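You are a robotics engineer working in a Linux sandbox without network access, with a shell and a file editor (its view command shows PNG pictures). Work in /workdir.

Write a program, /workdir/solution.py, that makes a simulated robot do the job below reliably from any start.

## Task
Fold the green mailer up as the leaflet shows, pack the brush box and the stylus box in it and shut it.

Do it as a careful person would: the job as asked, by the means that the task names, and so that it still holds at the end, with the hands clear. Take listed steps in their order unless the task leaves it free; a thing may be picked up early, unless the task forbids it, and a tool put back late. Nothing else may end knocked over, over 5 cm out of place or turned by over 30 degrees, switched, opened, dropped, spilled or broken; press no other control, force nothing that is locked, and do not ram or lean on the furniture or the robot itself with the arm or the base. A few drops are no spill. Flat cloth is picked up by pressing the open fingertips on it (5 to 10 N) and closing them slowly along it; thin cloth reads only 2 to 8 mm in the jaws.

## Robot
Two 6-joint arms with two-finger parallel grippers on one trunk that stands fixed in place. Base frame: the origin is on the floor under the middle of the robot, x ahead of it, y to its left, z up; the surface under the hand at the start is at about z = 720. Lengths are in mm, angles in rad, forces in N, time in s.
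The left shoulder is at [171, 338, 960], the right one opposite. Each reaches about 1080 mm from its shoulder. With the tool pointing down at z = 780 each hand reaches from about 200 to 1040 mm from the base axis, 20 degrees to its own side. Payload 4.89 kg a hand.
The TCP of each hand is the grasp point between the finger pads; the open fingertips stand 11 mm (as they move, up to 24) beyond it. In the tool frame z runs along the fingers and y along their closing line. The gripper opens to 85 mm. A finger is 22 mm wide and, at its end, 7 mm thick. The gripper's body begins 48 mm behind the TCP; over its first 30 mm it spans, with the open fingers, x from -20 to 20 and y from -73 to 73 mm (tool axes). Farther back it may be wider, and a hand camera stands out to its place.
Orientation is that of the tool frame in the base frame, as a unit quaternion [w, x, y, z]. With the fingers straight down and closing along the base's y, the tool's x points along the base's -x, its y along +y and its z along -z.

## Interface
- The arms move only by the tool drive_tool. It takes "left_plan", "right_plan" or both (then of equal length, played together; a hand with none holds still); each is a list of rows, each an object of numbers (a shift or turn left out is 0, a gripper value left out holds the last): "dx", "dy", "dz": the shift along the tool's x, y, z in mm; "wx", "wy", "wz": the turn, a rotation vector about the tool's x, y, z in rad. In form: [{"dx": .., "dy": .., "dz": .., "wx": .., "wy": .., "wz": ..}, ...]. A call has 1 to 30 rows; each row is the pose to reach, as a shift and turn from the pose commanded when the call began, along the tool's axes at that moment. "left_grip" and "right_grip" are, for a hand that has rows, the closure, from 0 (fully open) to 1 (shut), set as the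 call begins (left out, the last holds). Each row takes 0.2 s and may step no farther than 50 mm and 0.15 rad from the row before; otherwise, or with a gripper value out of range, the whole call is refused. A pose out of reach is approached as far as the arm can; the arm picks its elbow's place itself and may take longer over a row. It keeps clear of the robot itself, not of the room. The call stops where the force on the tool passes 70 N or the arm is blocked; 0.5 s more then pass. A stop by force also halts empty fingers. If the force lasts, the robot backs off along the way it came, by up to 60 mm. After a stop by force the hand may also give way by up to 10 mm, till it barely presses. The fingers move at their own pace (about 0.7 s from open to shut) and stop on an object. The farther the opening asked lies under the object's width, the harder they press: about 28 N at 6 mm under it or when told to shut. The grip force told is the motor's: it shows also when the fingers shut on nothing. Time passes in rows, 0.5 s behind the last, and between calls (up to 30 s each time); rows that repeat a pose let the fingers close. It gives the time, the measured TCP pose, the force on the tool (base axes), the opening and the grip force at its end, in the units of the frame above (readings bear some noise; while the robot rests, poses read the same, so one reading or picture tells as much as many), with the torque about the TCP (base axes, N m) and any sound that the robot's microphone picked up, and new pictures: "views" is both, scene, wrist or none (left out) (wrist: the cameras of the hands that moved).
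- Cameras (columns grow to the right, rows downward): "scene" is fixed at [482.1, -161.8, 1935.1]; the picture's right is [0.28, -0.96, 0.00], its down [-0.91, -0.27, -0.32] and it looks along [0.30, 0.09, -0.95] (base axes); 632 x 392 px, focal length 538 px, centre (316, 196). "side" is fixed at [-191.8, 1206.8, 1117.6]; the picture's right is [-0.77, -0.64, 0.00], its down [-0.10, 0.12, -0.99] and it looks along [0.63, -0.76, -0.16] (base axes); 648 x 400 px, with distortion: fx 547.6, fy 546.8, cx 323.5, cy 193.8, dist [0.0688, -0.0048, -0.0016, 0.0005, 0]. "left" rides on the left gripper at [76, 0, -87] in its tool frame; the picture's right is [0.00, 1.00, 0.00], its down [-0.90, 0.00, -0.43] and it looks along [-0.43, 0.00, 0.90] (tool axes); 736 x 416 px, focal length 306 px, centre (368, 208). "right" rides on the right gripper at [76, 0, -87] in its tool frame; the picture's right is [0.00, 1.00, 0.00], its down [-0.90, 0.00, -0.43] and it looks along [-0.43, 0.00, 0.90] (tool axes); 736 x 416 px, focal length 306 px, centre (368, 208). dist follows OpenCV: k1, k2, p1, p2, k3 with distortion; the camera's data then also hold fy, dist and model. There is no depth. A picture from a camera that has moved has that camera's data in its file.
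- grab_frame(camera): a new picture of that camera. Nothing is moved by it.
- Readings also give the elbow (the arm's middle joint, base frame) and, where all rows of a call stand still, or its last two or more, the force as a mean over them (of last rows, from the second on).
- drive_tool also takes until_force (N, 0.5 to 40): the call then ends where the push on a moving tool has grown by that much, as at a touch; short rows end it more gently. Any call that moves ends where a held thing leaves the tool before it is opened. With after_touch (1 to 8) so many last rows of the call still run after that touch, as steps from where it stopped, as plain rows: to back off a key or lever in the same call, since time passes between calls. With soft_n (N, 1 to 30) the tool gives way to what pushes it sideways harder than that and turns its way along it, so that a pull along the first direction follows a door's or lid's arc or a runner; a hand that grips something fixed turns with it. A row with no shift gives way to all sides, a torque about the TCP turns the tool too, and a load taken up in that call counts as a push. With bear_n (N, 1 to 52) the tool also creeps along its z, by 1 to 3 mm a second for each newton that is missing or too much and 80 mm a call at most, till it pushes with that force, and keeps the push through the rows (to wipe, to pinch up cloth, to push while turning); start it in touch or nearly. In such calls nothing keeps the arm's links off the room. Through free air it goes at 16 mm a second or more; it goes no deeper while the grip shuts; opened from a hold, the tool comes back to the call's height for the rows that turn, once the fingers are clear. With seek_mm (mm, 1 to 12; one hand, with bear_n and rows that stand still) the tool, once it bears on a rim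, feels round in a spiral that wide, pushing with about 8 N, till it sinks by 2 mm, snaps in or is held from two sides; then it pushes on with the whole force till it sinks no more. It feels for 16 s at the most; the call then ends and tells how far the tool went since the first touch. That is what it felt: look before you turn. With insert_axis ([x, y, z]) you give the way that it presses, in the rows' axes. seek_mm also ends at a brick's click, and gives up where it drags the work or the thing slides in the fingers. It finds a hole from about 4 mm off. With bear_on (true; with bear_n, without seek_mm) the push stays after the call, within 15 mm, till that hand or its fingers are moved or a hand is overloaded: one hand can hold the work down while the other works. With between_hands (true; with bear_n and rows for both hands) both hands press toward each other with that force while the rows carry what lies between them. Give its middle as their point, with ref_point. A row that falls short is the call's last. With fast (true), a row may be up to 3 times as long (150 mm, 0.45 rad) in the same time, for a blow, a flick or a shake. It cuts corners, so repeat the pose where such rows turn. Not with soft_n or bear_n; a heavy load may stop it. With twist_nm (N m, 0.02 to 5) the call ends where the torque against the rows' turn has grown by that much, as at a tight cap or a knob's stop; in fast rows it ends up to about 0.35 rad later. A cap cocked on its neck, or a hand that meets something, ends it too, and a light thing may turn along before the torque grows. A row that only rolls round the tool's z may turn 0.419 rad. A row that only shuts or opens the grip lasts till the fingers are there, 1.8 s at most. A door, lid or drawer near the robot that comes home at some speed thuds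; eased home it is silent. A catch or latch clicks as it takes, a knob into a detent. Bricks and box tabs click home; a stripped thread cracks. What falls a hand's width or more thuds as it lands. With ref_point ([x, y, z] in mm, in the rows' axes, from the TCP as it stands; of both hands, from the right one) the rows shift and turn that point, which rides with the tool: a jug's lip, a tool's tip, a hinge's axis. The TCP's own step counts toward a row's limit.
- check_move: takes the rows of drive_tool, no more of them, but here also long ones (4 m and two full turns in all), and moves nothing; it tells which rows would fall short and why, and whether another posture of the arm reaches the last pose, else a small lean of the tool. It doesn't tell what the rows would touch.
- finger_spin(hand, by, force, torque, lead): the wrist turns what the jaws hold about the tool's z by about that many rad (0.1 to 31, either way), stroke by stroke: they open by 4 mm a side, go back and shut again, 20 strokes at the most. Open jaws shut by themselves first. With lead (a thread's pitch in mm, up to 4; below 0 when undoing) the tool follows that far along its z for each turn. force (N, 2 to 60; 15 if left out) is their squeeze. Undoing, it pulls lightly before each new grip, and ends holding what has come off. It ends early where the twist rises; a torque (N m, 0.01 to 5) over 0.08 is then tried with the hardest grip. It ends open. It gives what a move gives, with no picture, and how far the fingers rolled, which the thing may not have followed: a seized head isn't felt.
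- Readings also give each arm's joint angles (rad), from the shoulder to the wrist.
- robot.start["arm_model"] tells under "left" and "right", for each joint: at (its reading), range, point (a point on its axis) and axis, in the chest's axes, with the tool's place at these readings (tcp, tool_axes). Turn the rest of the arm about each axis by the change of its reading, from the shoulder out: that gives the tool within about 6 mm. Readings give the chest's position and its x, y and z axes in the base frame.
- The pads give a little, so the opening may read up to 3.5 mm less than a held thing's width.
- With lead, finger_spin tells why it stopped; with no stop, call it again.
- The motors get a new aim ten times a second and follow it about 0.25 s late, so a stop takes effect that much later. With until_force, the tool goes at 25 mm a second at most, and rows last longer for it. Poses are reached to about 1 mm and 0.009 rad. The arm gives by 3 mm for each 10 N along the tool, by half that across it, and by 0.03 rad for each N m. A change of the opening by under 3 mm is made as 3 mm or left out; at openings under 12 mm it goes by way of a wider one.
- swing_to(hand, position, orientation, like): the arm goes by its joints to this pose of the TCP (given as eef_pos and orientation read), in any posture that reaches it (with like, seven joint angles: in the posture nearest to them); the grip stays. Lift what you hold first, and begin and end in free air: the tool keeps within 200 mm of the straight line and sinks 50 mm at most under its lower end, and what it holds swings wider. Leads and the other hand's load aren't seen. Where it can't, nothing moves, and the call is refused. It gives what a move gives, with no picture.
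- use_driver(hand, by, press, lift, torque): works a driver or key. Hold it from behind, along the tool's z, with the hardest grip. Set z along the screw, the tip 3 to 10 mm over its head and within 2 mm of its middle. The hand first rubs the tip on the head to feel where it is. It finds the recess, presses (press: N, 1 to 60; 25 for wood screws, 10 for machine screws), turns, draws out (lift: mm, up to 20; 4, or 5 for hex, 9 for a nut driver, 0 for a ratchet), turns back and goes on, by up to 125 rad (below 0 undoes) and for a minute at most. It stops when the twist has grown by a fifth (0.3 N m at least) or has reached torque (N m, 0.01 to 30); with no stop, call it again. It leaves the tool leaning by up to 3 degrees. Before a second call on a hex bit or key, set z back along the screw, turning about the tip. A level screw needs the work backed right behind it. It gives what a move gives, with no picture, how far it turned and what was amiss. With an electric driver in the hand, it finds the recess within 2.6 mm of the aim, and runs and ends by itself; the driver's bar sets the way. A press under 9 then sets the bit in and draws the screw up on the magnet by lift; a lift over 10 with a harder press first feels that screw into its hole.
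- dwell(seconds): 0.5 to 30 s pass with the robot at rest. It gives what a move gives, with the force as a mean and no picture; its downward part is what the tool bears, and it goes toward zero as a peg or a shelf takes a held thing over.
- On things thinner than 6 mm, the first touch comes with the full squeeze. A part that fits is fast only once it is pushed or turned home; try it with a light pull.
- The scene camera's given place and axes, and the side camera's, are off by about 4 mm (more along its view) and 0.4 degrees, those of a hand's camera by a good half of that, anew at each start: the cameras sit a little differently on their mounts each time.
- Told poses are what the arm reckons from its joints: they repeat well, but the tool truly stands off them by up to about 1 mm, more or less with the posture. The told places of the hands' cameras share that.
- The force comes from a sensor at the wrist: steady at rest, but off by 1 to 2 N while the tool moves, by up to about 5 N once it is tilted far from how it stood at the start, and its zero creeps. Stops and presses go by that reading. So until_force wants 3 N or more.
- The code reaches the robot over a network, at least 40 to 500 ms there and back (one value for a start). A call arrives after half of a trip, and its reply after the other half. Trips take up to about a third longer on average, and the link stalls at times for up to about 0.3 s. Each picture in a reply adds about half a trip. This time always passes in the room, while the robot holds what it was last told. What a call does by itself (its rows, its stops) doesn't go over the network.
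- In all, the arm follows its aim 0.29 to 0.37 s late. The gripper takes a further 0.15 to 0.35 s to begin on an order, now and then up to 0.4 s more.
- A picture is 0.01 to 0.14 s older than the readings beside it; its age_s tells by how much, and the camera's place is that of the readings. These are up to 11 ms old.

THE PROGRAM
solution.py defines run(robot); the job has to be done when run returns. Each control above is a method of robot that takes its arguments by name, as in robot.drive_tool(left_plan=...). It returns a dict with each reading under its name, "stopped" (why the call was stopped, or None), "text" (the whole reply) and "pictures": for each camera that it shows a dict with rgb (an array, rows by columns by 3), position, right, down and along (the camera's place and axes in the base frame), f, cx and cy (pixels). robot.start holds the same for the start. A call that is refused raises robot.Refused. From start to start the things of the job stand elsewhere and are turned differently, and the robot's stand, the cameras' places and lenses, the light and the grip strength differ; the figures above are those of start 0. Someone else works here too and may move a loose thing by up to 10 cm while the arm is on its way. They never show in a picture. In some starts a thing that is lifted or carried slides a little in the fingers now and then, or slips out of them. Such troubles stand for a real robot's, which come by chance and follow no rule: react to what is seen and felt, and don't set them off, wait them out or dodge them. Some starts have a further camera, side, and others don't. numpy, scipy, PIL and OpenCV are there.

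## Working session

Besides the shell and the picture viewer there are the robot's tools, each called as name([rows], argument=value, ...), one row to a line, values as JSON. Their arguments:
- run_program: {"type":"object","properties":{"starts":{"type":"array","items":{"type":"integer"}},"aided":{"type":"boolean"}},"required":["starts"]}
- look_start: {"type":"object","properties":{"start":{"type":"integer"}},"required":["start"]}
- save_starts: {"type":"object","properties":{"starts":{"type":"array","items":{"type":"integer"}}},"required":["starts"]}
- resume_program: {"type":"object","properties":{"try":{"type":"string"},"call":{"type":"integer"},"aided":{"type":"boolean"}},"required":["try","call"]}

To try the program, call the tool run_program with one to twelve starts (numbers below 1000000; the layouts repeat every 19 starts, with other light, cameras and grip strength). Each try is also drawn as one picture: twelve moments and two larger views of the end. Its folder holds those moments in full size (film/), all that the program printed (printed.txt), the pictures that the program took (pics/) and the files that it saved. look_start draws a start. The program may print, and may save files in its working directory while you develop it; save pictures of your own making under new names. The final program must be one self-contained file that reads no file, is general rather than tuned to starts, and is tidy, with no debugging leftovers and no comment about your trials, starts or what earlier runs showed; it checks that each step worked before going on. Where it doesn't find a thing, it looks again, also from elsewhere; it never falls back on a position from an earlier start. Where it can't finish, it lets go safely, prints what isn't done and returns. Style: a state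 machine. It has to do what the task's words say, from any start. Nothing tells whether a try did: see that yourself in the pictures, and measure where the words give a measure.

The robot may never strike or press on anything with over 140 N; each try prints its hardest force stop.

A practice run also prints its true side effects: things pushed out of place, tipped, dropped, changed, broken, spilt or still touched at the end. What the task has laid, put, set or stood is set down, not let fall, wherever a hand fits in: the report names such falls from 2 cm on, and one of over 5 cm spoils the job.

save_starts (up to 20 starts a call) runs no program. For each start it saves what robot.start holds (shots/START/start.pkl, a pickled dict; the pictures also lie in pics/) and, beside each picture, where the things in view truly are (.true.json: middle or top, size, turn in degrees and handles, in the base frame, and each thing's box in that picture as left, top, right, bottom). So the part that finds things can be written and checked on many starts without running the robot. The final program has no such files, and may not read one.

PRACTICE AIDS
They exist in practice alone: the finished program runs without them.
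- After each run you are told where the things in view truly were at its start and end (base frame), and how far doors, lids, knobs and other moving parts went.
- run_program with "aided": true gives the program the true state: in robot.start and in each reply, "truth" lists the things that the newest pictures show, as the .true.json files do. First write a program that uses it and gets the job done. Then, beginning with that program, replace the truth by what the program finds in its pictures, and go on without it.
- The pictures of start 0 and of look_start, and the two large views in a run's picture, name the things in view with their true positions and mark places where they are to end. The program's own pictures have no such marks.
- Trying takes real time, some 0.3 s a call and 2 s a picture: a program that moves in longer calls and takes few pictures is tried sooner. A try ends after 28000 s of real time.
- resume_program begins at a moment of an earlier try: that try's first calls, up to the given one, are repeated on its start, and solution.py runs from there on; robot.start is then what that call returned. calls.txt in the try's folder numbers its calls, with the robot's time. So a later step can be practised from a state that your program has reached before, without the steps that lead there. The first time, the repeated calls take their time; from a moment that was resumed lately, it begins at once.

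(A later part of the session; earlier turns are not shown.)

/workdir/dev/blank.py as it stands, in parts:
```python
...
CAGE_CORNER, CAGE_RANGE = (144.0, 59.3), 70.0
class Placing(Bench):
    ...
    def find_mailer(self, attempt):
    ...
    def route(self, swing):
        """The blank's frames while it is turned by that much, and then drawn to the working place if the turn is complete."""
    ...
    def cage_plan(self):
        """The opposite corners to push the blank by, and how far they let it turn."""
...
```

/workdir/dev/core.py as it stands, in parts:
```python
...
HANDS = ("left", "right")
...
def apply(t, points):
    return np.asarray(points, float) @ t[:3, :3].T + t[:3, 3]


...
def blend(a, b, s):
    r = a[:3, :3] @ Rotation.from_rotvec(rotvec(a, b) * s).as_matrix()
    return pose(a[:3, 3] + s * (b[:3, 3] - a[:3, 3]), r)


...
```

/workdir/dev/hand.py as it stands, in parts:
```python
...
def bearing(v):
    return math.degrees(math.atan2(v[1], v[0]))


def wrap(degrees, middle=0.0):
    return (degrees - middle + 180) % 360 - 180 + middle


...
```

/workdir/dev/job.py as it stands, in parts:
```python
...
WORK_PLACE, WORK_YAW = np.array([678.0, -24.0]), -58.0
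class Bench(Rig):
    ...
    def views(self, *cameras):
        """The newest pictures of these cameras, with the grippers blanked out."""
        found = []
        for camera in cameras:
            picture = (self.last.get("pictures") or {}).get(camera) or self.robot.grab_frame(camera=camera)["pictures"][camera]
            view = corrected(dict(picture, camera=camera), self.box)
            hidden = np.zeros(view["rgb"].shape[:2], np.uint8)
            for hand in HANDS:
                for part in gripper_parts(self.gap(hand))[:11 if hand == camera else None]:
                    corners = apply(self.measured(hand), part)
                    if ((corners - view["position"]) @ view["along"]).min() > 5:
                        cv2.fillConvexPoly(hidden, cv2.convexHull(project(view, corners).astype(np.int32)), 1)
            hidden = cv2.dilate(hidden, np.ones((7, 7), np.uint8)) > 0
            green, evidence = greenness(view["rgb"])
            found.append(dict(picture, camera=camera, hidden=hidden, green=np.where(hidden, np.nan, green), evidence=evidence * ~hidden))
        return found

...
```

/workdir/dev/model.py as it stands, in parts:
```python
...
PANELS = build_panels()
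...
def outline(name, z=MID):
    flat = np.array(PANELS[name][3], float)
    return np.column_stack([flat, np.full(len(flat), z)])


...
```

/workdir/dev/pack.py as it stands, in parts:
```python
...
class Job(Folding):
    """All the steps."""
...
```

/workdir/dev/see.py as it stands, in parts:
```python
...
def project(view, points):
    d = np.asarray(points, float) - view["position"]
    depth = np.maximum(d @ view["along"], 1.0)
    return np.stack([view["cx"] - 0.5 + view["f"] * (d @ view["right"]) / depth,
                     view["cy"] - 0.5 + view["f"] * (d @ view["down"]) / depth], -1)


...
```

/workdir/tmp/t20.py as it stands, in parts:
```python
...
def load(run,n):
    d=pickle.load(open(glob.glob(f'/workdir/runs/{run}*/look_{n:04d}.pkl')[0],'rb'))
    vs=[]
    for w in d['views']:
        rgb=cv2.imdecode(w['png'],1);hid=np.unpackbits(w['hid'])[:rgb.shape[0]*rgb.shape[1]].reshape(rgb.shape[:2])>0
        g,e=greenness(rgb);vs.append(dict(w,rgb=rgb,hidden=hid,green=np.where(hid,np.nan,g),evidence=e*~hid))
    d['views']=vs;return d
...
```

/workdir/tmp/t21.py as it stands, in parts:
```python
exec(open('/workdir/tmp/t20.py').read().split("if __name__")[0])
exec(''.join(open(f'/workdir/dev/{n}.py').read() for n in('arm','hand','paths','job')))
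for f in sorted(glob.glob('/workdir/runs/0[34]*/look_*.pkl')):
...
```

```bash
cd /workdir; ls runs | tail -12; cat dev/h1.py; cat runs/046*/printed.txt | cut -c1-220 | head -70; cat dev/log.py | head -130
```

```text
041_start2
041_start3
042_start10
043_start10
044_start20
044_start23
044_start24
044_start25
044_start27
044_start28
045_start20
046_start20
def HOOK(g):
    mv = Rig.move
    def where(tag):
        g.robot.T = {}
        for c in ("scene", "right"): g.robot.grab_frame(camera=c)
        st = true_state(g.robot.T, g.box); Mi = np.linalg.inv(floor_pose({**g.box, **st}))
        print(tag, "%.1f" % st["yaw"], {SHORT[k]: v for k, v in st.items() if k in PANELS and abs(v) > 0.4}, *("%s lag%.0f f%s" % (tip_of(Mi @ g.measured(h)), wrap(2 * bearing((Mi @ g.measured(h))[:3, 0])) / 2, (Mi[:3, :3] @ g.force(h)).round()) for h in HANDS))
    def move(left=None, right=None, step=40.0, **k):
        if step == 14:
            mv(g, left[:7], right[:7], step=14); where("drag")
            for i in range(7, 12):
                for s in (0.5, 1):
                    mv(g, blend(left[i - 1], left[i], s), blend(right[i - 1], right[i], s), step=14); where("%d" % i)
            raise Trouble("end")
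        return mv(g, left, right, step=step, **k)
    g.move = move
    try: g.place_blank(1)
    except Trouble: pass
    return True
drag -9.8 {} [-143.5   64.4    0. ] lag-2 f[-2. -3.  5.] [143.6 -68.8   0.4] lag-3 f[1. 2. 4.]
7 -12.6 {} [-143.4   64.8    0.1] lag-3 f[-3. -2.  6.] [143.8 -68.9   0.3] lag-2 f[3. 3. 4.]
7 -15.6 {} [-143.1   64.3    0.2] lag-2 f[-4. -3.  6.] [143.8 -68.9   0. ] lag-2 f[2. 3. 4.]
8 -18.1 {} [-143.6   64.    -0.1] lag-3 f[-5. -3.  6.] [143.4 -70.3   0.2] lag-3 f[3. 5. 4.]
8 -19.4 {} [-143.6   64.4    0. ] lag-4 f[-12.  -1.   8.] [143.5 -77.3   0.4] lag-5 f[8. 7. 2.]
9 -20.8 {} [-143.3   64.6    0.1] lag-6 f[-18.  -0.  10.] [143.7 -85.1   0.4] lag-6 f[10.  7.  2.]
9 -22.1 {'rfe': 0.9} [-143.    65.1    0.2] lag-7 f[-25.   2.  12.] [142.9 -93.4   0.5] lag-7 f[15.  5.  1.]
10 -22.9 {'rfe': 0.5} [-143.9   62.1    0.1] lag-9 f[-7.  2.  6.] [ 126.5 -107.9    0.3] lag-9 f[ 4. -1.  3.]
10 -23.0 {'rfe': 0.5} [-144.3   63.3    0.1] lag-12 f[-3. -1.  5.] [ 116.  -115.8    0.2] lag-12 f[2. 2. 4.]
11 -23.3 {'rfe': 0.5} [-144.6   65.3    0.1] lag-15 f[-3. -2.  7.] [ 106.7 -124.9    0.3] lag-14 f[2. 2. 4.]
11 -23.5 {'rfe': 0.5} [-144.5   68.2   -0.1] lag-17 f[-4. -3.  6.] [  97.7 -134.8    0.1] lag-17 f[0. 1. 6.]


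# ================================================================ development wrapper
import pickle as _pk, base64 as _b64, traceback as _tb, time as _time
np.set_printoptions(precision=1, suppress=True, linewidth=200)
RESUME, STOP_AT, HOOK = None, None, None
TNAME = {"front": "front wall", "back": "back wall", "lid": "lid", "tuck": "tuck flap"}
SHORT = {"front": "F", "back": "B"}
for _s in HANDS:
    TNAME.update({_s + " front ear": _s + " front ear", _s + " back ear": _s + " back ear", _s + " outer": _s + " outer wall", _s + " top": _s + " wall top", _s + " inner": _s + " inner wall", _s + " wing": _s + " lid wing"})
    SHORT.update({_s + " " + n: _s[0] + k for n, k in (("front ear", "fe"), ("back ear", "be"), ("outer", "o"), ("top", "t"), ("inner", "i"), ("wing", "w"))})
def truth_of(r):
    t = r.get("truth") or []
    if isinstance(t, dict): t = t.get("things", [])
    return {x["name"]: x for x in t}
def true_state(T, old):
    st = {}
    for n, t in TNAME.items():
        if "green mailer " + t in T: st[n] = T["green mailer " + t]["now"]
    if "green mailer" in T:
        m = T["green mailer"]; A = [(0, 0)]; B = [m["centre"][:2]]; P = panel_poses({**old, **st})
        for n, t in TNAME.items():
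            if n in st and " ear" not in n and "wing" not in n:
                A.append(apply(P[n], (*PANELS[n][1], MID))[:2]); B.append(T["green mailer " + t]["pivot"][:2])
        A, B = np.array(A, float), np.array(B, float); a, b = A - A.mean(0), B - B.mean(0)
        yaw = math.degrees(math.atan2((a[:, 0] * b[:, 1] - a[:, 1] * b[:, 0]).sum(), (a * b).sum())) if len(A) > 3 else m["yaw"]
        c = B.mean(0) - turn(UP, yaw)[:2, :2] @ A.mean(0)
        st.update(x=c[0], y=c[1], yaw=yaw, tilt=m.get("tilt", 0))
    return st
def _out(*a):
    with open("trace.txt", "a") as f: print(*a, file=f)
class Spy:
    def __init__(s, robot, n=0):
        s._r = robot; s.start = robot.start; s.Refused = robot.Refused; s.n = n; s.job = None; s.T = truth_of(robot.start); s.t = robot.start.get("time_s", 0); s.fmax = 0
    def __getattr__(s, name):
        def call(**k):
            where = "<".join("%s:%d" % (f.name, f.lineno) for f in _tb.extract_stack()[::-1] if f.name not in ("call", "move", "go", "work", "travel", "run", "<module>", "dwell", "_look") and "solution" in f.filename)[:60]
            try: r = getattr(s._r, name)(**k)
            except s.Refused as e:
                _out("REFUSED", name, e); s.n += 1; raise
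            s.n += 1; s.t = r.get("time_s", s.t)
            if name != "grab_frame": s.T = {}
            s.T.update(truth_of(r))
            line = "%d t%.1f %s" % (s.n, s.t, where)
            if name != "grab_frame" and s.job:
                for h in HANDS:
                    Mi = np.linalg.inv(s.job.floor(h)); w, x, y, z = r[h + "_orientation"]; g = r[h + "_finger_gap"]
                    T = pose(r[h + "_eef_pos"], Rotation.from_quat([x, y, z, w]).as_matrix()); F = Mi[:3, :3] @ r[h + "_wrist_force"]; s.fmax = max(s.fmax, np.linalg.norm(F))
                    if h + "_plan" in k or np.linalg.norm(F) > 4: line += " %s%s p%s f%s g%.1f" % (h[0].upper(), len(k.get(h + "_plan", ())), tip_of(Mi @ T, min(g, 85)), F, g)
                if r["stopped"]: line += " STOP " + str(r["stopped"])[:110]
                for l in r["text"].split("\n"):
                    if any(w in l for w in ("reach", "sound", "click", "thud", "heard", "short")): line += " | " + l[:120]
            _out(line)
            return r
        return call
_look0, _views0 = Bench.look, Bench.views
def _views(g, *cameras):
    g.seen = _views0(g, *cameras); g.allseen = getattr(g, "allseen", []) + g.seen
    return g.seen
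def tell(g, tag="look"):
    st = true_state(g.robot.T, g.box)
    Mi = np.linalg.inv(floor_pose({**g.box, **st}))
    s = "  %s %d: " % (tag, g.robot.n) + " ".join(f"{SHORT.get(k, k)}={v:.0f}({g.box.get(k, 0) - v:+.{int(k in ('x', 'y', 'yaw'))}f})" for k, v in st.items() if (k in g.box and k not in g.settled) or abs(v - g.box.get(k, 0)) > 2.5)
    s += "".join(f" {SHORT.get(k, k)}=?({v:.0f})" for k, v in g.box.items() if k in PANELS and k not in st and k not in g.settled and st)
    if not st: s += " ".join(f"{SHORT.get(k, k)}={v:.0f}" for k, v in g.box.items() if isinstance(k, str) and k not in g.settled)
    for n, x in g.robot.T.items():
        if "brush" in n or "stylus" in n:
            p = apply(Mi, x["centre"])
            if abs(p[0]) < 110 and abs(p[1]) < 80: s += f" {n.split()[-2]}{p} y{x['yaw'] - st.get('yaw', 0):.0f} t{x.get('tilt')}"
    _out(s); return st
def _look(g, doubts=(), rivals=(), slack=3.0):
    before = dict(g.box); g.allseen = []; c = _time.process_time()
    try: _look0(g, doubts, rivals, slack)
    finally:
        st = tell(g, "look(%.1fs)" % (_time.process_time() - c))
        slim = [{k: v for k, v in w.items() if k not in ("rgb", "green", "evidence", "hidden")} | dict(png=cv2.imencode(".png", w["rgb"])[1], hid=np.packbits(w["hidden"])) for w in g.allseen]
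        _pk.dump(dict(views=slim, before=before, after=dict(g.box), truth=st, doubts=dict(doubts), rivals=list(rivals), slack=slack, settled=set(g.settled)), open("look_%04d.pkl" % g.robot.n, "wb"))
Bench.look, Bench.views = _look, _views
KEEP = "box level facts settled held aim items work_place turning_place clicks carried room".split()
def _plain(v):
    if isinstance(v, Item): return ("ITEM", v.name)
    if isinstance(v, np.ndarray): return ("ARR", v.tolist())
    if isinstance(v, dict): return ("DICT", [(_plain(a), _plain(b)) for a, b in v.items()])
    if isinstance(v, set): return ("SET", [_plain(a) for a in v])
    return float(v) if isinstance(v, np.floating) else v
def _rich(v):
    if isinstance(v, tuple) and v[0] in ("ITEM", "ARR", "DICT", "SET"):
        return {"ITEM": lambda x: BRUSH if x == BRUSH.name else STYLUS, "ARR": np.array, "DICT": lambda x: {_rich(a): _rich(b) for a, b in x}, "SET": lambda x: {_rich(a) for a in x}}[v[0]](v[1])
    return v
def run(robot):
    spy = Spy(robot, RESUME["n"] if RESUME else 0)
    job = spy.job = Job(spy)
    states = build_states(job)
    names = [state.name for state in states]
    index, attempts = 0, Counter()
    if RESUME:
        for k, v in RESUME["job"].items(): setattr(job, k, _rich(v))
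        index = names.index(RESUME["state"]); attempts.update(RESUME["attempts"])
        if HOOK and HOOK(job): return
    log = []
    while index < len(states):
        state = states[index]
        if state.name == STOP_AT: break
        if state.done():
            index += 1
        elif state.needs and not states[names.index(state.needs)].done():
            index = names.index(state.needs)
        elif attempts[state.name] == state.tries:
            recover(job)
            print("not done:", names[index])
            break
        else:
            with open("states.txt", "a") as f: print(repr(dict(n=spy.n, state=state.name, attempts=dict(attempts), job={k: _plain(getattr(job, k)) for k in KEEP if hasattr(job, k)})), file=f)
            attempts[state.name] += 1
            _out("== %s #%d call %d t%.0f" % (state.name, attempts[state.name], spy.n, spy.t))
            try:
                state.act(attempts[state.name] - 1)
            except (Trouble, robot.Refused) as trouble:
                print("[%d] %s: %s" % (spy.n, state.name, str(trouble)[:100])); _out("!! %s" % trouble)
                recover(job)
    else:
        print("DONE")
    print("t%.0f fmax%.0f repeats:" % (spy.t, spy.fmax), {k: v for k, v in attempts.items() if v > 1})
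def scene(g, tag="", cams=("scene", "right", "left")):
    g.robot.T = {}
    for c in cams: g.robot.grab_frame(camera=c)
    st = true_state(g.robot.T, g.box)
    print(g.robot.n, tag, " ".join(f"{SHORT.get(k, k)}={v:.0f}" for k, v in st.items() if k in PANELS and abs(v) > 0.6 and k not in g.settled), *(g.floor()[:3, :3].T @ g.force(h) for h in HANDS))
```

```bash
cd /workdir; python3 - <<'E'
import json,glob
for st in range(19):
    T={}
    for f in glob.glob(f'shots/{st}/pics/*.true.json'):
        t=json.load(open(f));t=t.get('things',t) if isinstance(t,dict) else t
        T.update({x['name']:x for x in t})
    if st==1:print(T)
    print(st,[(n[:10],[round(v) for v in x.get('centre',x.get('top',[0,0]))[:2]],round(x.get('yaw',999))) for n,x in T.items()])
E
```

```text
0 [('green mail', [826, 44], 113), ('brush box', [906, -216], -166), ('green mail', [822, 42], 113), ('stylus box', [938, 320], -123), ('green mail', [718, -109], 999), ('green mail', [610, -49], 999), ('green mail', [679, -19], 999), ('green mail', [796, -86], 999), ('sandwich p', [770, -659], 999), ('green mail', [752, 12], 999), ('green mail', [898, -123], 999)]
{'green mailer': {'name': 'green mailer', 'centre': [828.0, 85.0, 721.0], 'size': [176.0, 103.0, 3.0], 'yaw': 84.0, 'tilt': 0, 'foot_top_z': [720.0, 723.0], 'box': [13, 348, 76, 386]}, 'brush box': {'name': 'brush box', 'centre': [874.0, -218.0, 729.0], 'size': [105.0, 36.0, 18.0], 'yaw': 16.0, 'tilt': 0, 'foot_top_z': [720.0, 738.0]}, 'green mailer inside': {'name': 'green mailer inside', 'top': [824.0, 85.0, 723.0], 'size': [132.0, 76.0], 'yaw': 84.0}, 'stylus box': {'name': 'stylus box', 'centre': [871.0, 349.0, 729.0], 'size': [55.0, 42.0, 18.0], 'yaw': -108.0, 'tilt': 0, 'foot_top_z': [720.0, 738.0], 'box': [220, 379, 233, 398]}, 'sandwich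 press switch': {'name': 'sandwich press switch', 'centre': [720.0, -659.0, 928.0], 'handles': [[720.0, -657.0, 921.0]], 'moves': 'turns', 'axis': [-1.0, 0.0, 0.0], 'pivot': [720.0, -661.0, 928.0], 'now': -7.0, 'shut_open': [-7.0, 7.0]}}
1 [('green mail', [828, 85], 84), ('brush box', [874, -218], 16), ('green mail', [824, 85], 84), ('stylus box', [871, 349], -108), ('sandwich p', [720, -659], 999)]
2 [('green mail', [815, -143], 139), ('brush box', [864, -417], 142), ('green mail', [812, -146], 139), ('stylus box', [833, 150], -57), ('green mail', [661, -320], 999), ('green mail', [710, -263], 999), ('green mail', [784, -328], 999), ('green mail', [636, -199], 999), ('green mail', [678, -24], 999), ('green mail', [762, -204], 999), ('green mail', [844, -273], 999), ('green mail', [702, -45], 999), ('green mail', [726, -66], 999), ('green mail', [682, -132], 999), ('green mail', [786, -13], 999), ('sandwich p', [720, -859], 999)]
3 [('green mail', [872, -28], 100), ('brush box', [1020, -311], 168), ('green mail', [868, -29], 100), ('stylus box', [1010, 267], -70), ('green mail', [732, -153], 999), ('green mail', [813, -148], 999), ('green mail', [697, 40], 999), ('green mail', [904, -207], 999), ('green mail', [840, 150], 999), ('green mail', [898, -176], 999), ('green mail', [775, 63], 999), ('green mail', [641, -70], 999), ('green mail', [892, -144], 999), ('green mail', [845, 119], 999), ('green mail', [715, -56], 999), ('green mail', [851, 87], 999)]
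4 [('green mail', [786, -96], 34), ('brush box', [901, -335], -25), ('green mail', [784, -92], 34), ('stylus box', [900, 218], -83), ('green mail', [741, -221], 999), ('green mail', [635, -196], 999), ('green mail', [662, -179], 999), ('green mail', [688, -161], 999), ('green mail', [656, 100], 999), ('green mail', [831, -162], 999), ('green mail', [653, -89], 999), ('green mail', [698, 37], 999), ('green mail', [779, 92], 999), ('green mail', [616, -17], 999), ('green mail', [742, -29], 999), ('green mail', [920, -102], 999)]
5 [('green mail', [794, -18], 179), ('brush box', [909, -337], -155), ('green mail', [794, -22], 179), ('stylus box', [881, 214], -87), ('green mail', [693, -176], 999), ('green mail', [685, -96], 999), ('green mail', [687, 62], 999), ('green mail', [791, -253], 999), ('green mail', [612, -16], 999), ('green mail', [792, -178], 999), ('green mail', [644, -16], 999), ('green mail', [676, -16], 999), ('green mail', [793, -99], 999)]
6 [('green mail', [827, 71], 106), ('brush box', [919, -265], -69), ('green mail', [823, 70], 106), ('stylus box', [931, 275], -87), ('green mail', [778, 246], 999), ('green mail', [787, 216], 999), ('green mail', [722, 154], 999), ('green mail', [647, 123], 999), ('green mail', [795, 185], 999), ('green mail', [699, -66], 999), ('green mail', [601, 8], 999), ('green mail', [874, 196], 999), ('green mail', [779, -53], 999), ('green mail', [673, 28], 999), ('green mail', [749, 50], 999)]
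7 [('green mail', [826, -2], 91), ('brush box', [947, -244], 63), ('green mail', [822, -2], 91), ('stylus box', [931, 276], -68), ('green mail', [667, -102], 999), ('green mail', [828, -183], 999), ('green mail', [748, -110], 999), ('green mail', [827, -152], 999), ('green mail', [827, -119], 999), ('green mail', [665, 94], 999), ('green mail', [823, 180], 999), ('green mail', [666, -4], 999), ('green mail', [745, 105], 999), ('green mail', [591, -5], 999), ('green mail', [824, 148], 999), ('green mail', [745, -3], 999)]
8 [('green mail', [824, -73], 47), ('brush box', [912, -349], -154), ('green mail', [821, -70], 47), ('stylus box', [888, 258], -71), ('green mail', [701, -206], 999), ('green mail', [722, -183], 999), ('green mail', [744, -159], 999), ('green mail', [652, 87], 999), ('green mail', [809, -205], 999), ('green mail', [773, 108], 999), ('green mail', [693, -98], 999), ('green mail', [707, 36], 999), ('green mail', [839, 60], 999), ('green mail', [640, -36], 999), ('blue short', [976, 434], 999), ('green mail', [883, -127], 999)]
9 [('green mail', [668, -136], -102), ('brush box', [853, -400], -111), ('green mail', [672, -137], -102), ('stylus box', [813, 160], -89), ('green mail', [705, 42], 999), ('green mail', [698, 11], 999), ('green mail', [612, -14], 999), ('green mail', [692, -21], 999), ('green mail', [631, -313], 999), ('green mail', [637, -282], 999), ('green mail', [644, -251], 999), ('green mail', [568, -225], 999), ('green mail', [767, -47], 999), ('green mail', [723, -257], 999), ('green mail', [589, -119], 999), ('green mail', [844, -72], 999)]
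10 [('green mail', [861, 31], 94), ('brush box', [1008, -207], -90), ('green mail', [857, 31], 94), ('stylus box', [940, 312], -119), ('green mail', [695, 119], 999), ('green mail', [708, -77], 999), ('green mail', [627, 16], 999), ('green mail', [775, 133], 999), ('green mail', [702, 21], 999), ('green mail', [789, -81], 999), ('green mail', [849, 212], 999), ('green mail', [851, 181], 999), ('green mail', [854, 148], 999), ('green mail', [781, 26], 999)]
11 [('green mail', [716, 53], -75), ('brush box', [855, -270], 71), ('green mail', [720, 54], -75), ('stylus box', [830, 330], -107), ('green mail', [670, 229], 999), ('green mail', [678, 198], 999), ('green mail', [686, 167], 999), ('green mail', [612, 137], 999), ('green mail', [762, -122], 999), ('green mail', [666, -71], 999), ('green mail', [754, -92], 999), ('green mail', [765, 177], 999), ('green mail', [746, -60], 999), ('green mail', [638, 33], 999), ('green mail', [846, 189], 999), ('green mail', [819, -31], 999)]
12 [('green mail', [788, -26], -25), ('brush box', [920, -356], 96), ('green mail', [790, -23], -25), ('stylus box', [930, 267], -86), ('green mail', [766, 160], 999), ('green mail', [724, 91], 999), ('green mail', [624, 50], 999), ('green mail', [652, 37], 999), ('green mail', [887, 187], 999), ('green mail', [681, 23], 999), ('green mail', [855, 118], 999), ('green mail', [822, 47], 999)]
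13 [('green mail', [816, 12], 54), ('brush box', [867, -259], -18), ('green mail', [813, 15], 54), ('stylus box', [857, 323], -98), ('green mail', [627, 151], 999), ('green mail', [745, 186], 999), ('green mail', [688, 107], 999), ('green mail', [709, -134], 999), ('green mail', [629, 28], 999), ('green mail', [816, 146], 999), ('green mail', [751, 60], 999), ('green mail', [727, -109], 999), ('green mail', [747, -83], 999), ('green mail', [689, -28], 999), ('green mail', [816, -121], 999), ('blue short', [926, 483], 999)]
14 [('green mail', [774, 55], 24), ('brush box', [911, -320], 73), ('green mail', [772, 59], 24), ('stylus box', [949, 271], -107), ('green mail', [619, 160], 999), ('green mail', [677, 269], 999), ('green mail', [708, 201], 999), ('green mail', [644, 83], 999), ('green mail', [741, 129], 999), ('green mail', [797, 241], 999), ('green mail', [667, 7], 999), ('green mail', [637, -7], 999), ('green mail', [609, -19], 999), ('green mail', [839, 172], 999)]
15 [('green mail', [790, 53], 141), ('brush box', [921, -234], 63), ('green mail', [788, 50], 141), ('stylus box', [918, 222], -69), ('green mail', [650, 168], 999), ('green mail', [757, 183], 999), ('green mail', [674, 148], 999), ('green mail', [699, 128], 999), ('green mail', [642, -128], 999), ('green mail', [657, 60], 999), ('green mail', [766, -132], 999), ('green mail', [841, 116], 999), ('green mail', [690, -70], 999), ('green mail', [613, -8], 999)]
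16 [('green mail', [817, 13], 123), ('brush box', [955, -315], 36), ('green mail', [813, 10], 123), ('stylus box', [956, 313], -115), ('green mail', [719, 166], 999), ('green mail', [736, 139], 999), ('green mail', [826, 146], 999), ('green mail', [753, 112], 999), ('green mail', [692, 61], 999), ('green mail', [884, 56], 999), ('green mail', [629, 10], 999), ('blue short', [1026, 483], 999), ('sandwich p', [820, -709], 999), ('green mail', [749, -31], 999)]
17 [('green mail', [726, 7], -101), ('brush box', [861, -274], -119), ('green mail', [730, 6], -101), ('stylus box', [783, 275], -60), ('green mail', [693, -171], 999), ('green mail', [699, -140], 999), ('green mail', [629, -84], 999), ('green mail', [705, -108], 999), ('green mail', [784, -113], 999), ('green mail', [647, 22], 999), ('green mail', [759, 185], 999), ('green mail', [754, 154], 999), ('green mail', [668, 127], 999), ('blue short', [876, 433], 999), ('green mail', [748, 123], 999), ('green mail', [865, -118], 999)]
18 [('green mail', [835, -142], 79), ('brush box', [913, -414], -40), ('green mail', [831, -141], 79), ('stylus box', [867, 187], -86), ('green mail', [799, -320], 999), ('green mail', [805, -289], 999), ('green mail', [736, -232], 999), ('green mail', [659, -207], 999), ('sandwich p', [720, -859], 999), ('green mail', [812, -257], 999)]
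```

```bash
cd /workdir; ls runs/046_start20 runs/046_start20/pics runs/046_start20/film | head -80; ls runs/044_start20/pics | head -40
```

```text
runs/046_start20:
calls.txt
film
film.png
look_0020.pkl
look_0021.pkl
pics
printed.txt
solution.py
trace.txt

runs/046_start20/film:
00_50s.png
01_59s.png
02_67s.png
03_68s.png
04_70s.png
05_72s.png
06_75s.png
07_77s.png
08_78s.png
09_80s.png
10_83s.png
11_84s.png

runs/046_start20/pics:
028_left.json
028_left.png
028_right.json
028_right.png
029_left.json
029_left.png
029_right.json
029_right.png
031_left.json
031_left.png
031_right.json
031_right.png
036_scene.json
036_scene.png
037_right.json
037_right.png
039_scene.json
039_scene.png
040_right.json
040_right.png
042_scene.json
042_scene.png
043_right.json
043_right.png
045_scene.json
045_scene.png
046_right.json
046_right.png
048_scene.json
048_scene.png
049_right.json
049_right.png
051_scene.json
051_scene.png
052_right.json
052_right.png
054_scene.json
054_scene.png
055_right.json
055_right.png
057_scene.json
057_scene.png
058_right.json
058_right.png
060_scene.json
060_scene.png
061_right.json
061_right.png
063_scene.json
063_scene.png
064_right.json
064_right.png
066_scene.json
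066_scene.png
000_left.json
000_left.png
000_right.json
000_right.png
000_scene.json
000_scene.png
000_side.json
000_side.png
001_right.json
001_right.png
003_right.json
003_right.png
014_right.json
014_right.png
015_left.json
015_left.png
015_right.json
015_right.png
017_left.json
017_left.png
017_right.json
017_right.png
026_left.json
026_left.png
026_right.json
026_right.png
028_left.json
028_left.png
028_right.json
028_right.png
030_left.json
030_left.png
030_right.json
030_right.png
037_left.json
037_left.png
037_right.json
037_right.png
038_scene.json
038_scene.png
```

```bash
cd /workdir; python3 - <<'E'
from PIL import Image
d='runs/046_start20/pics/'
a=[Image.open(d+n).convert('RGB') for n in ('036_scene.png','057_scene.png')]
W=Image.new('RGB',(632*2,392*4))
for i,im in enumerate(a):W.paste(im.resize((1264,784),Image.LANCZOS),(0,784*i))
W.save('tmp/v.png')
E
```

```text
(no output)
```

View /workdir/tmp/v.png

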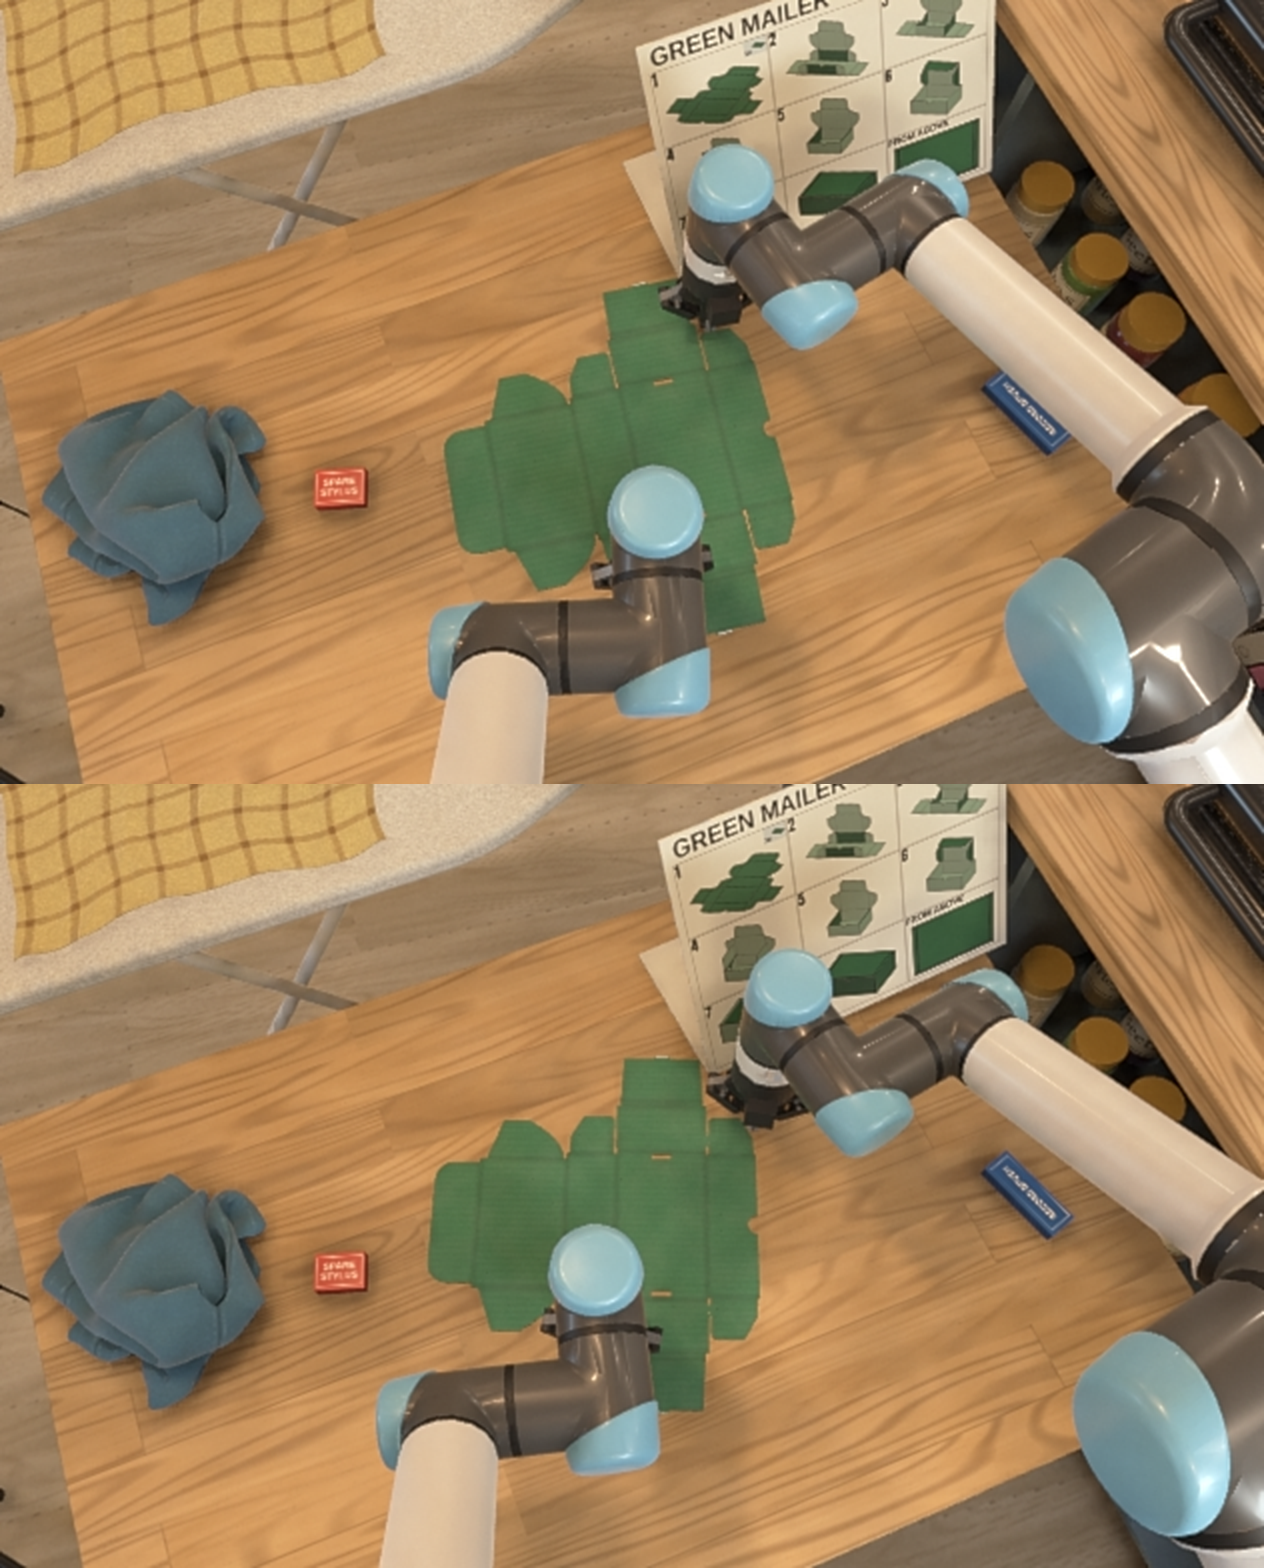

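View /workdir/runs/046_start20/film.png

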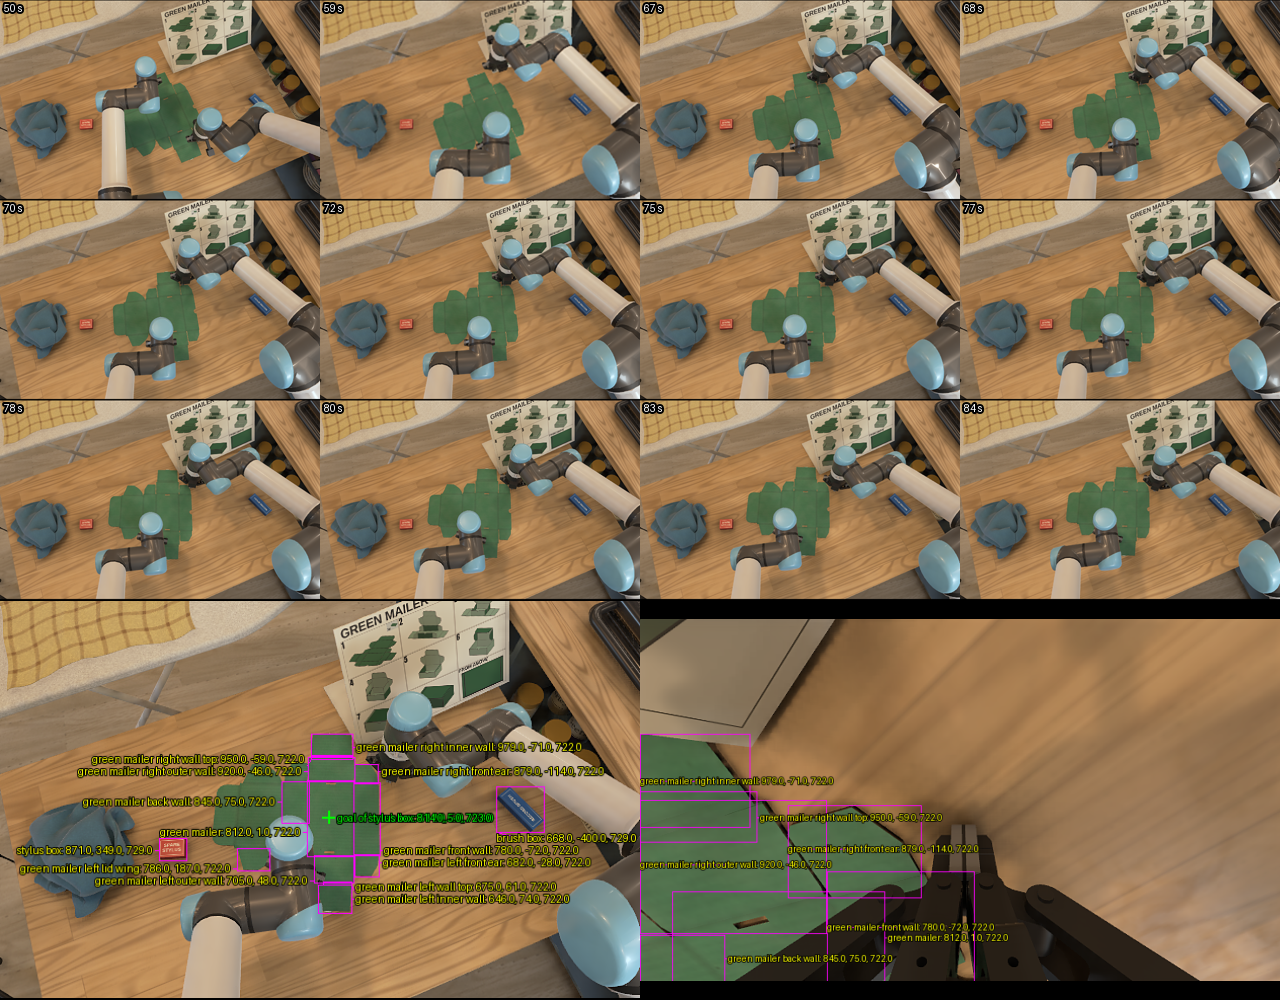

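```bash
cd /workdir; cat > tmp/sweep.py <<'E'
import sys,pickle,glob,json
exec(''.join(open(f'/workdir/dev/{n}.py').read() for n in('core','model','see','arm','hand','paths','job','blank','fold','pack','machine')))
class Fake:
    class Refused(Exception):pass
    def __init__(s,S):s.start=S
X0,X1,Y0,Y1,SC=380,1200,-560,560,0.46
def px(p):p=np.asarray(p,float);return np.stack([(Y1-p[...,1])*SC,(X1-p[...,0])*SC],-1)
def stages(g):
    out=[]
    for _ in range(4):
        if abs(wrap(g.box['yaw']-WORK_YAW))<.1 and out:break
        c,sw=g.cage_plan();fr=g.route(sw);out.append((c,fr));g.box.update(x=fr[-1][0,3],y=fr[-1][1,3],yaw=bearing(fr[-1][:3,0]))
    return out
tiles=[]
for st in map(int,sys.argv[2:]):
    S=pickle.load(open(f'shots/{st}/start.pkl','rb'));g=Job(Fake(S));g.find_mailer(0)
    v=S['pictures']['scene']
    u,w=np.meshgrid(np.arange(int((Y1-Y0)*SC)),np.arange(int((X1-X0)*SC)))
    P=np.stack([X1-w/SC,Y1-u/SC,np.full(u.shape,720.)],-1).reshape(-1,3)
    q=project(v,P).reshape(*u.shape,2).astype(np.float32)
    im=cv2.remap(np.ascontiguousarray(v['rgb']),q[...,0],q[...,1],cv2.INTER_LINEAR)
    m=np.zeros(u.shape,np.uint8);b0=dict(g.box)
    for c,fr in stages(g):
        for a,b in zip(fr,fr[1:]):
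          for s in (0,.33,.67,1):
            for n in PANELS:cv2.fillPoly(m,[px(apply(blend(a,b,s),outline(n))[:,:2]).astype(np.int32)],1)
        for h in HANDS:cv2.polylines(im,[px([apply(f,(*(np.multiply(CAGE_CORNER,c[h])+np.array([85*c[h][0],0])),0))[:2] for f in fr]).astype(np.int32)],False,(255,255,0),1)
    cv2.drawContours(im,cv2.findContours(m,cv2.RETR_EXTERNAL,cv2.CHAIN_APPROX_NONE)[0],-1,(255,0,255),1)
    for x in range(400,1201,100):
        cv2.line(im,(0,int((X1-x)*SC)),(8,int((X1-x)*SC)),(0,255,255));cv2.putText(im,str(x),(10,int((X1-x)*SC)+4),0,.33,(0,255,255))
    cv2.putText(im,'%d: %.0f %.0f %.0f'%(st,b0['x'],b0['y'],b0['yaw']),(60,14),0,.5,(255,0,0),2)
    tiles.append(im)
while len(tiles)%3:tiles.append(tiles[0]*0)
cv2.imwrite(sys.argv[1],np.vstack([np.hstack(tiles[i:i+3]) for i in range(0,len(tiles),3)])[...,::-1])
E
python3 tmp/sweep.py tmp/v.png 0 1 2 3 4 5 6 7 8 & python3 tmp/sweep.py tmp/v2.png 9 10 11 12 13 14 15 16 17 18; wait
```

```text
(no output)
```

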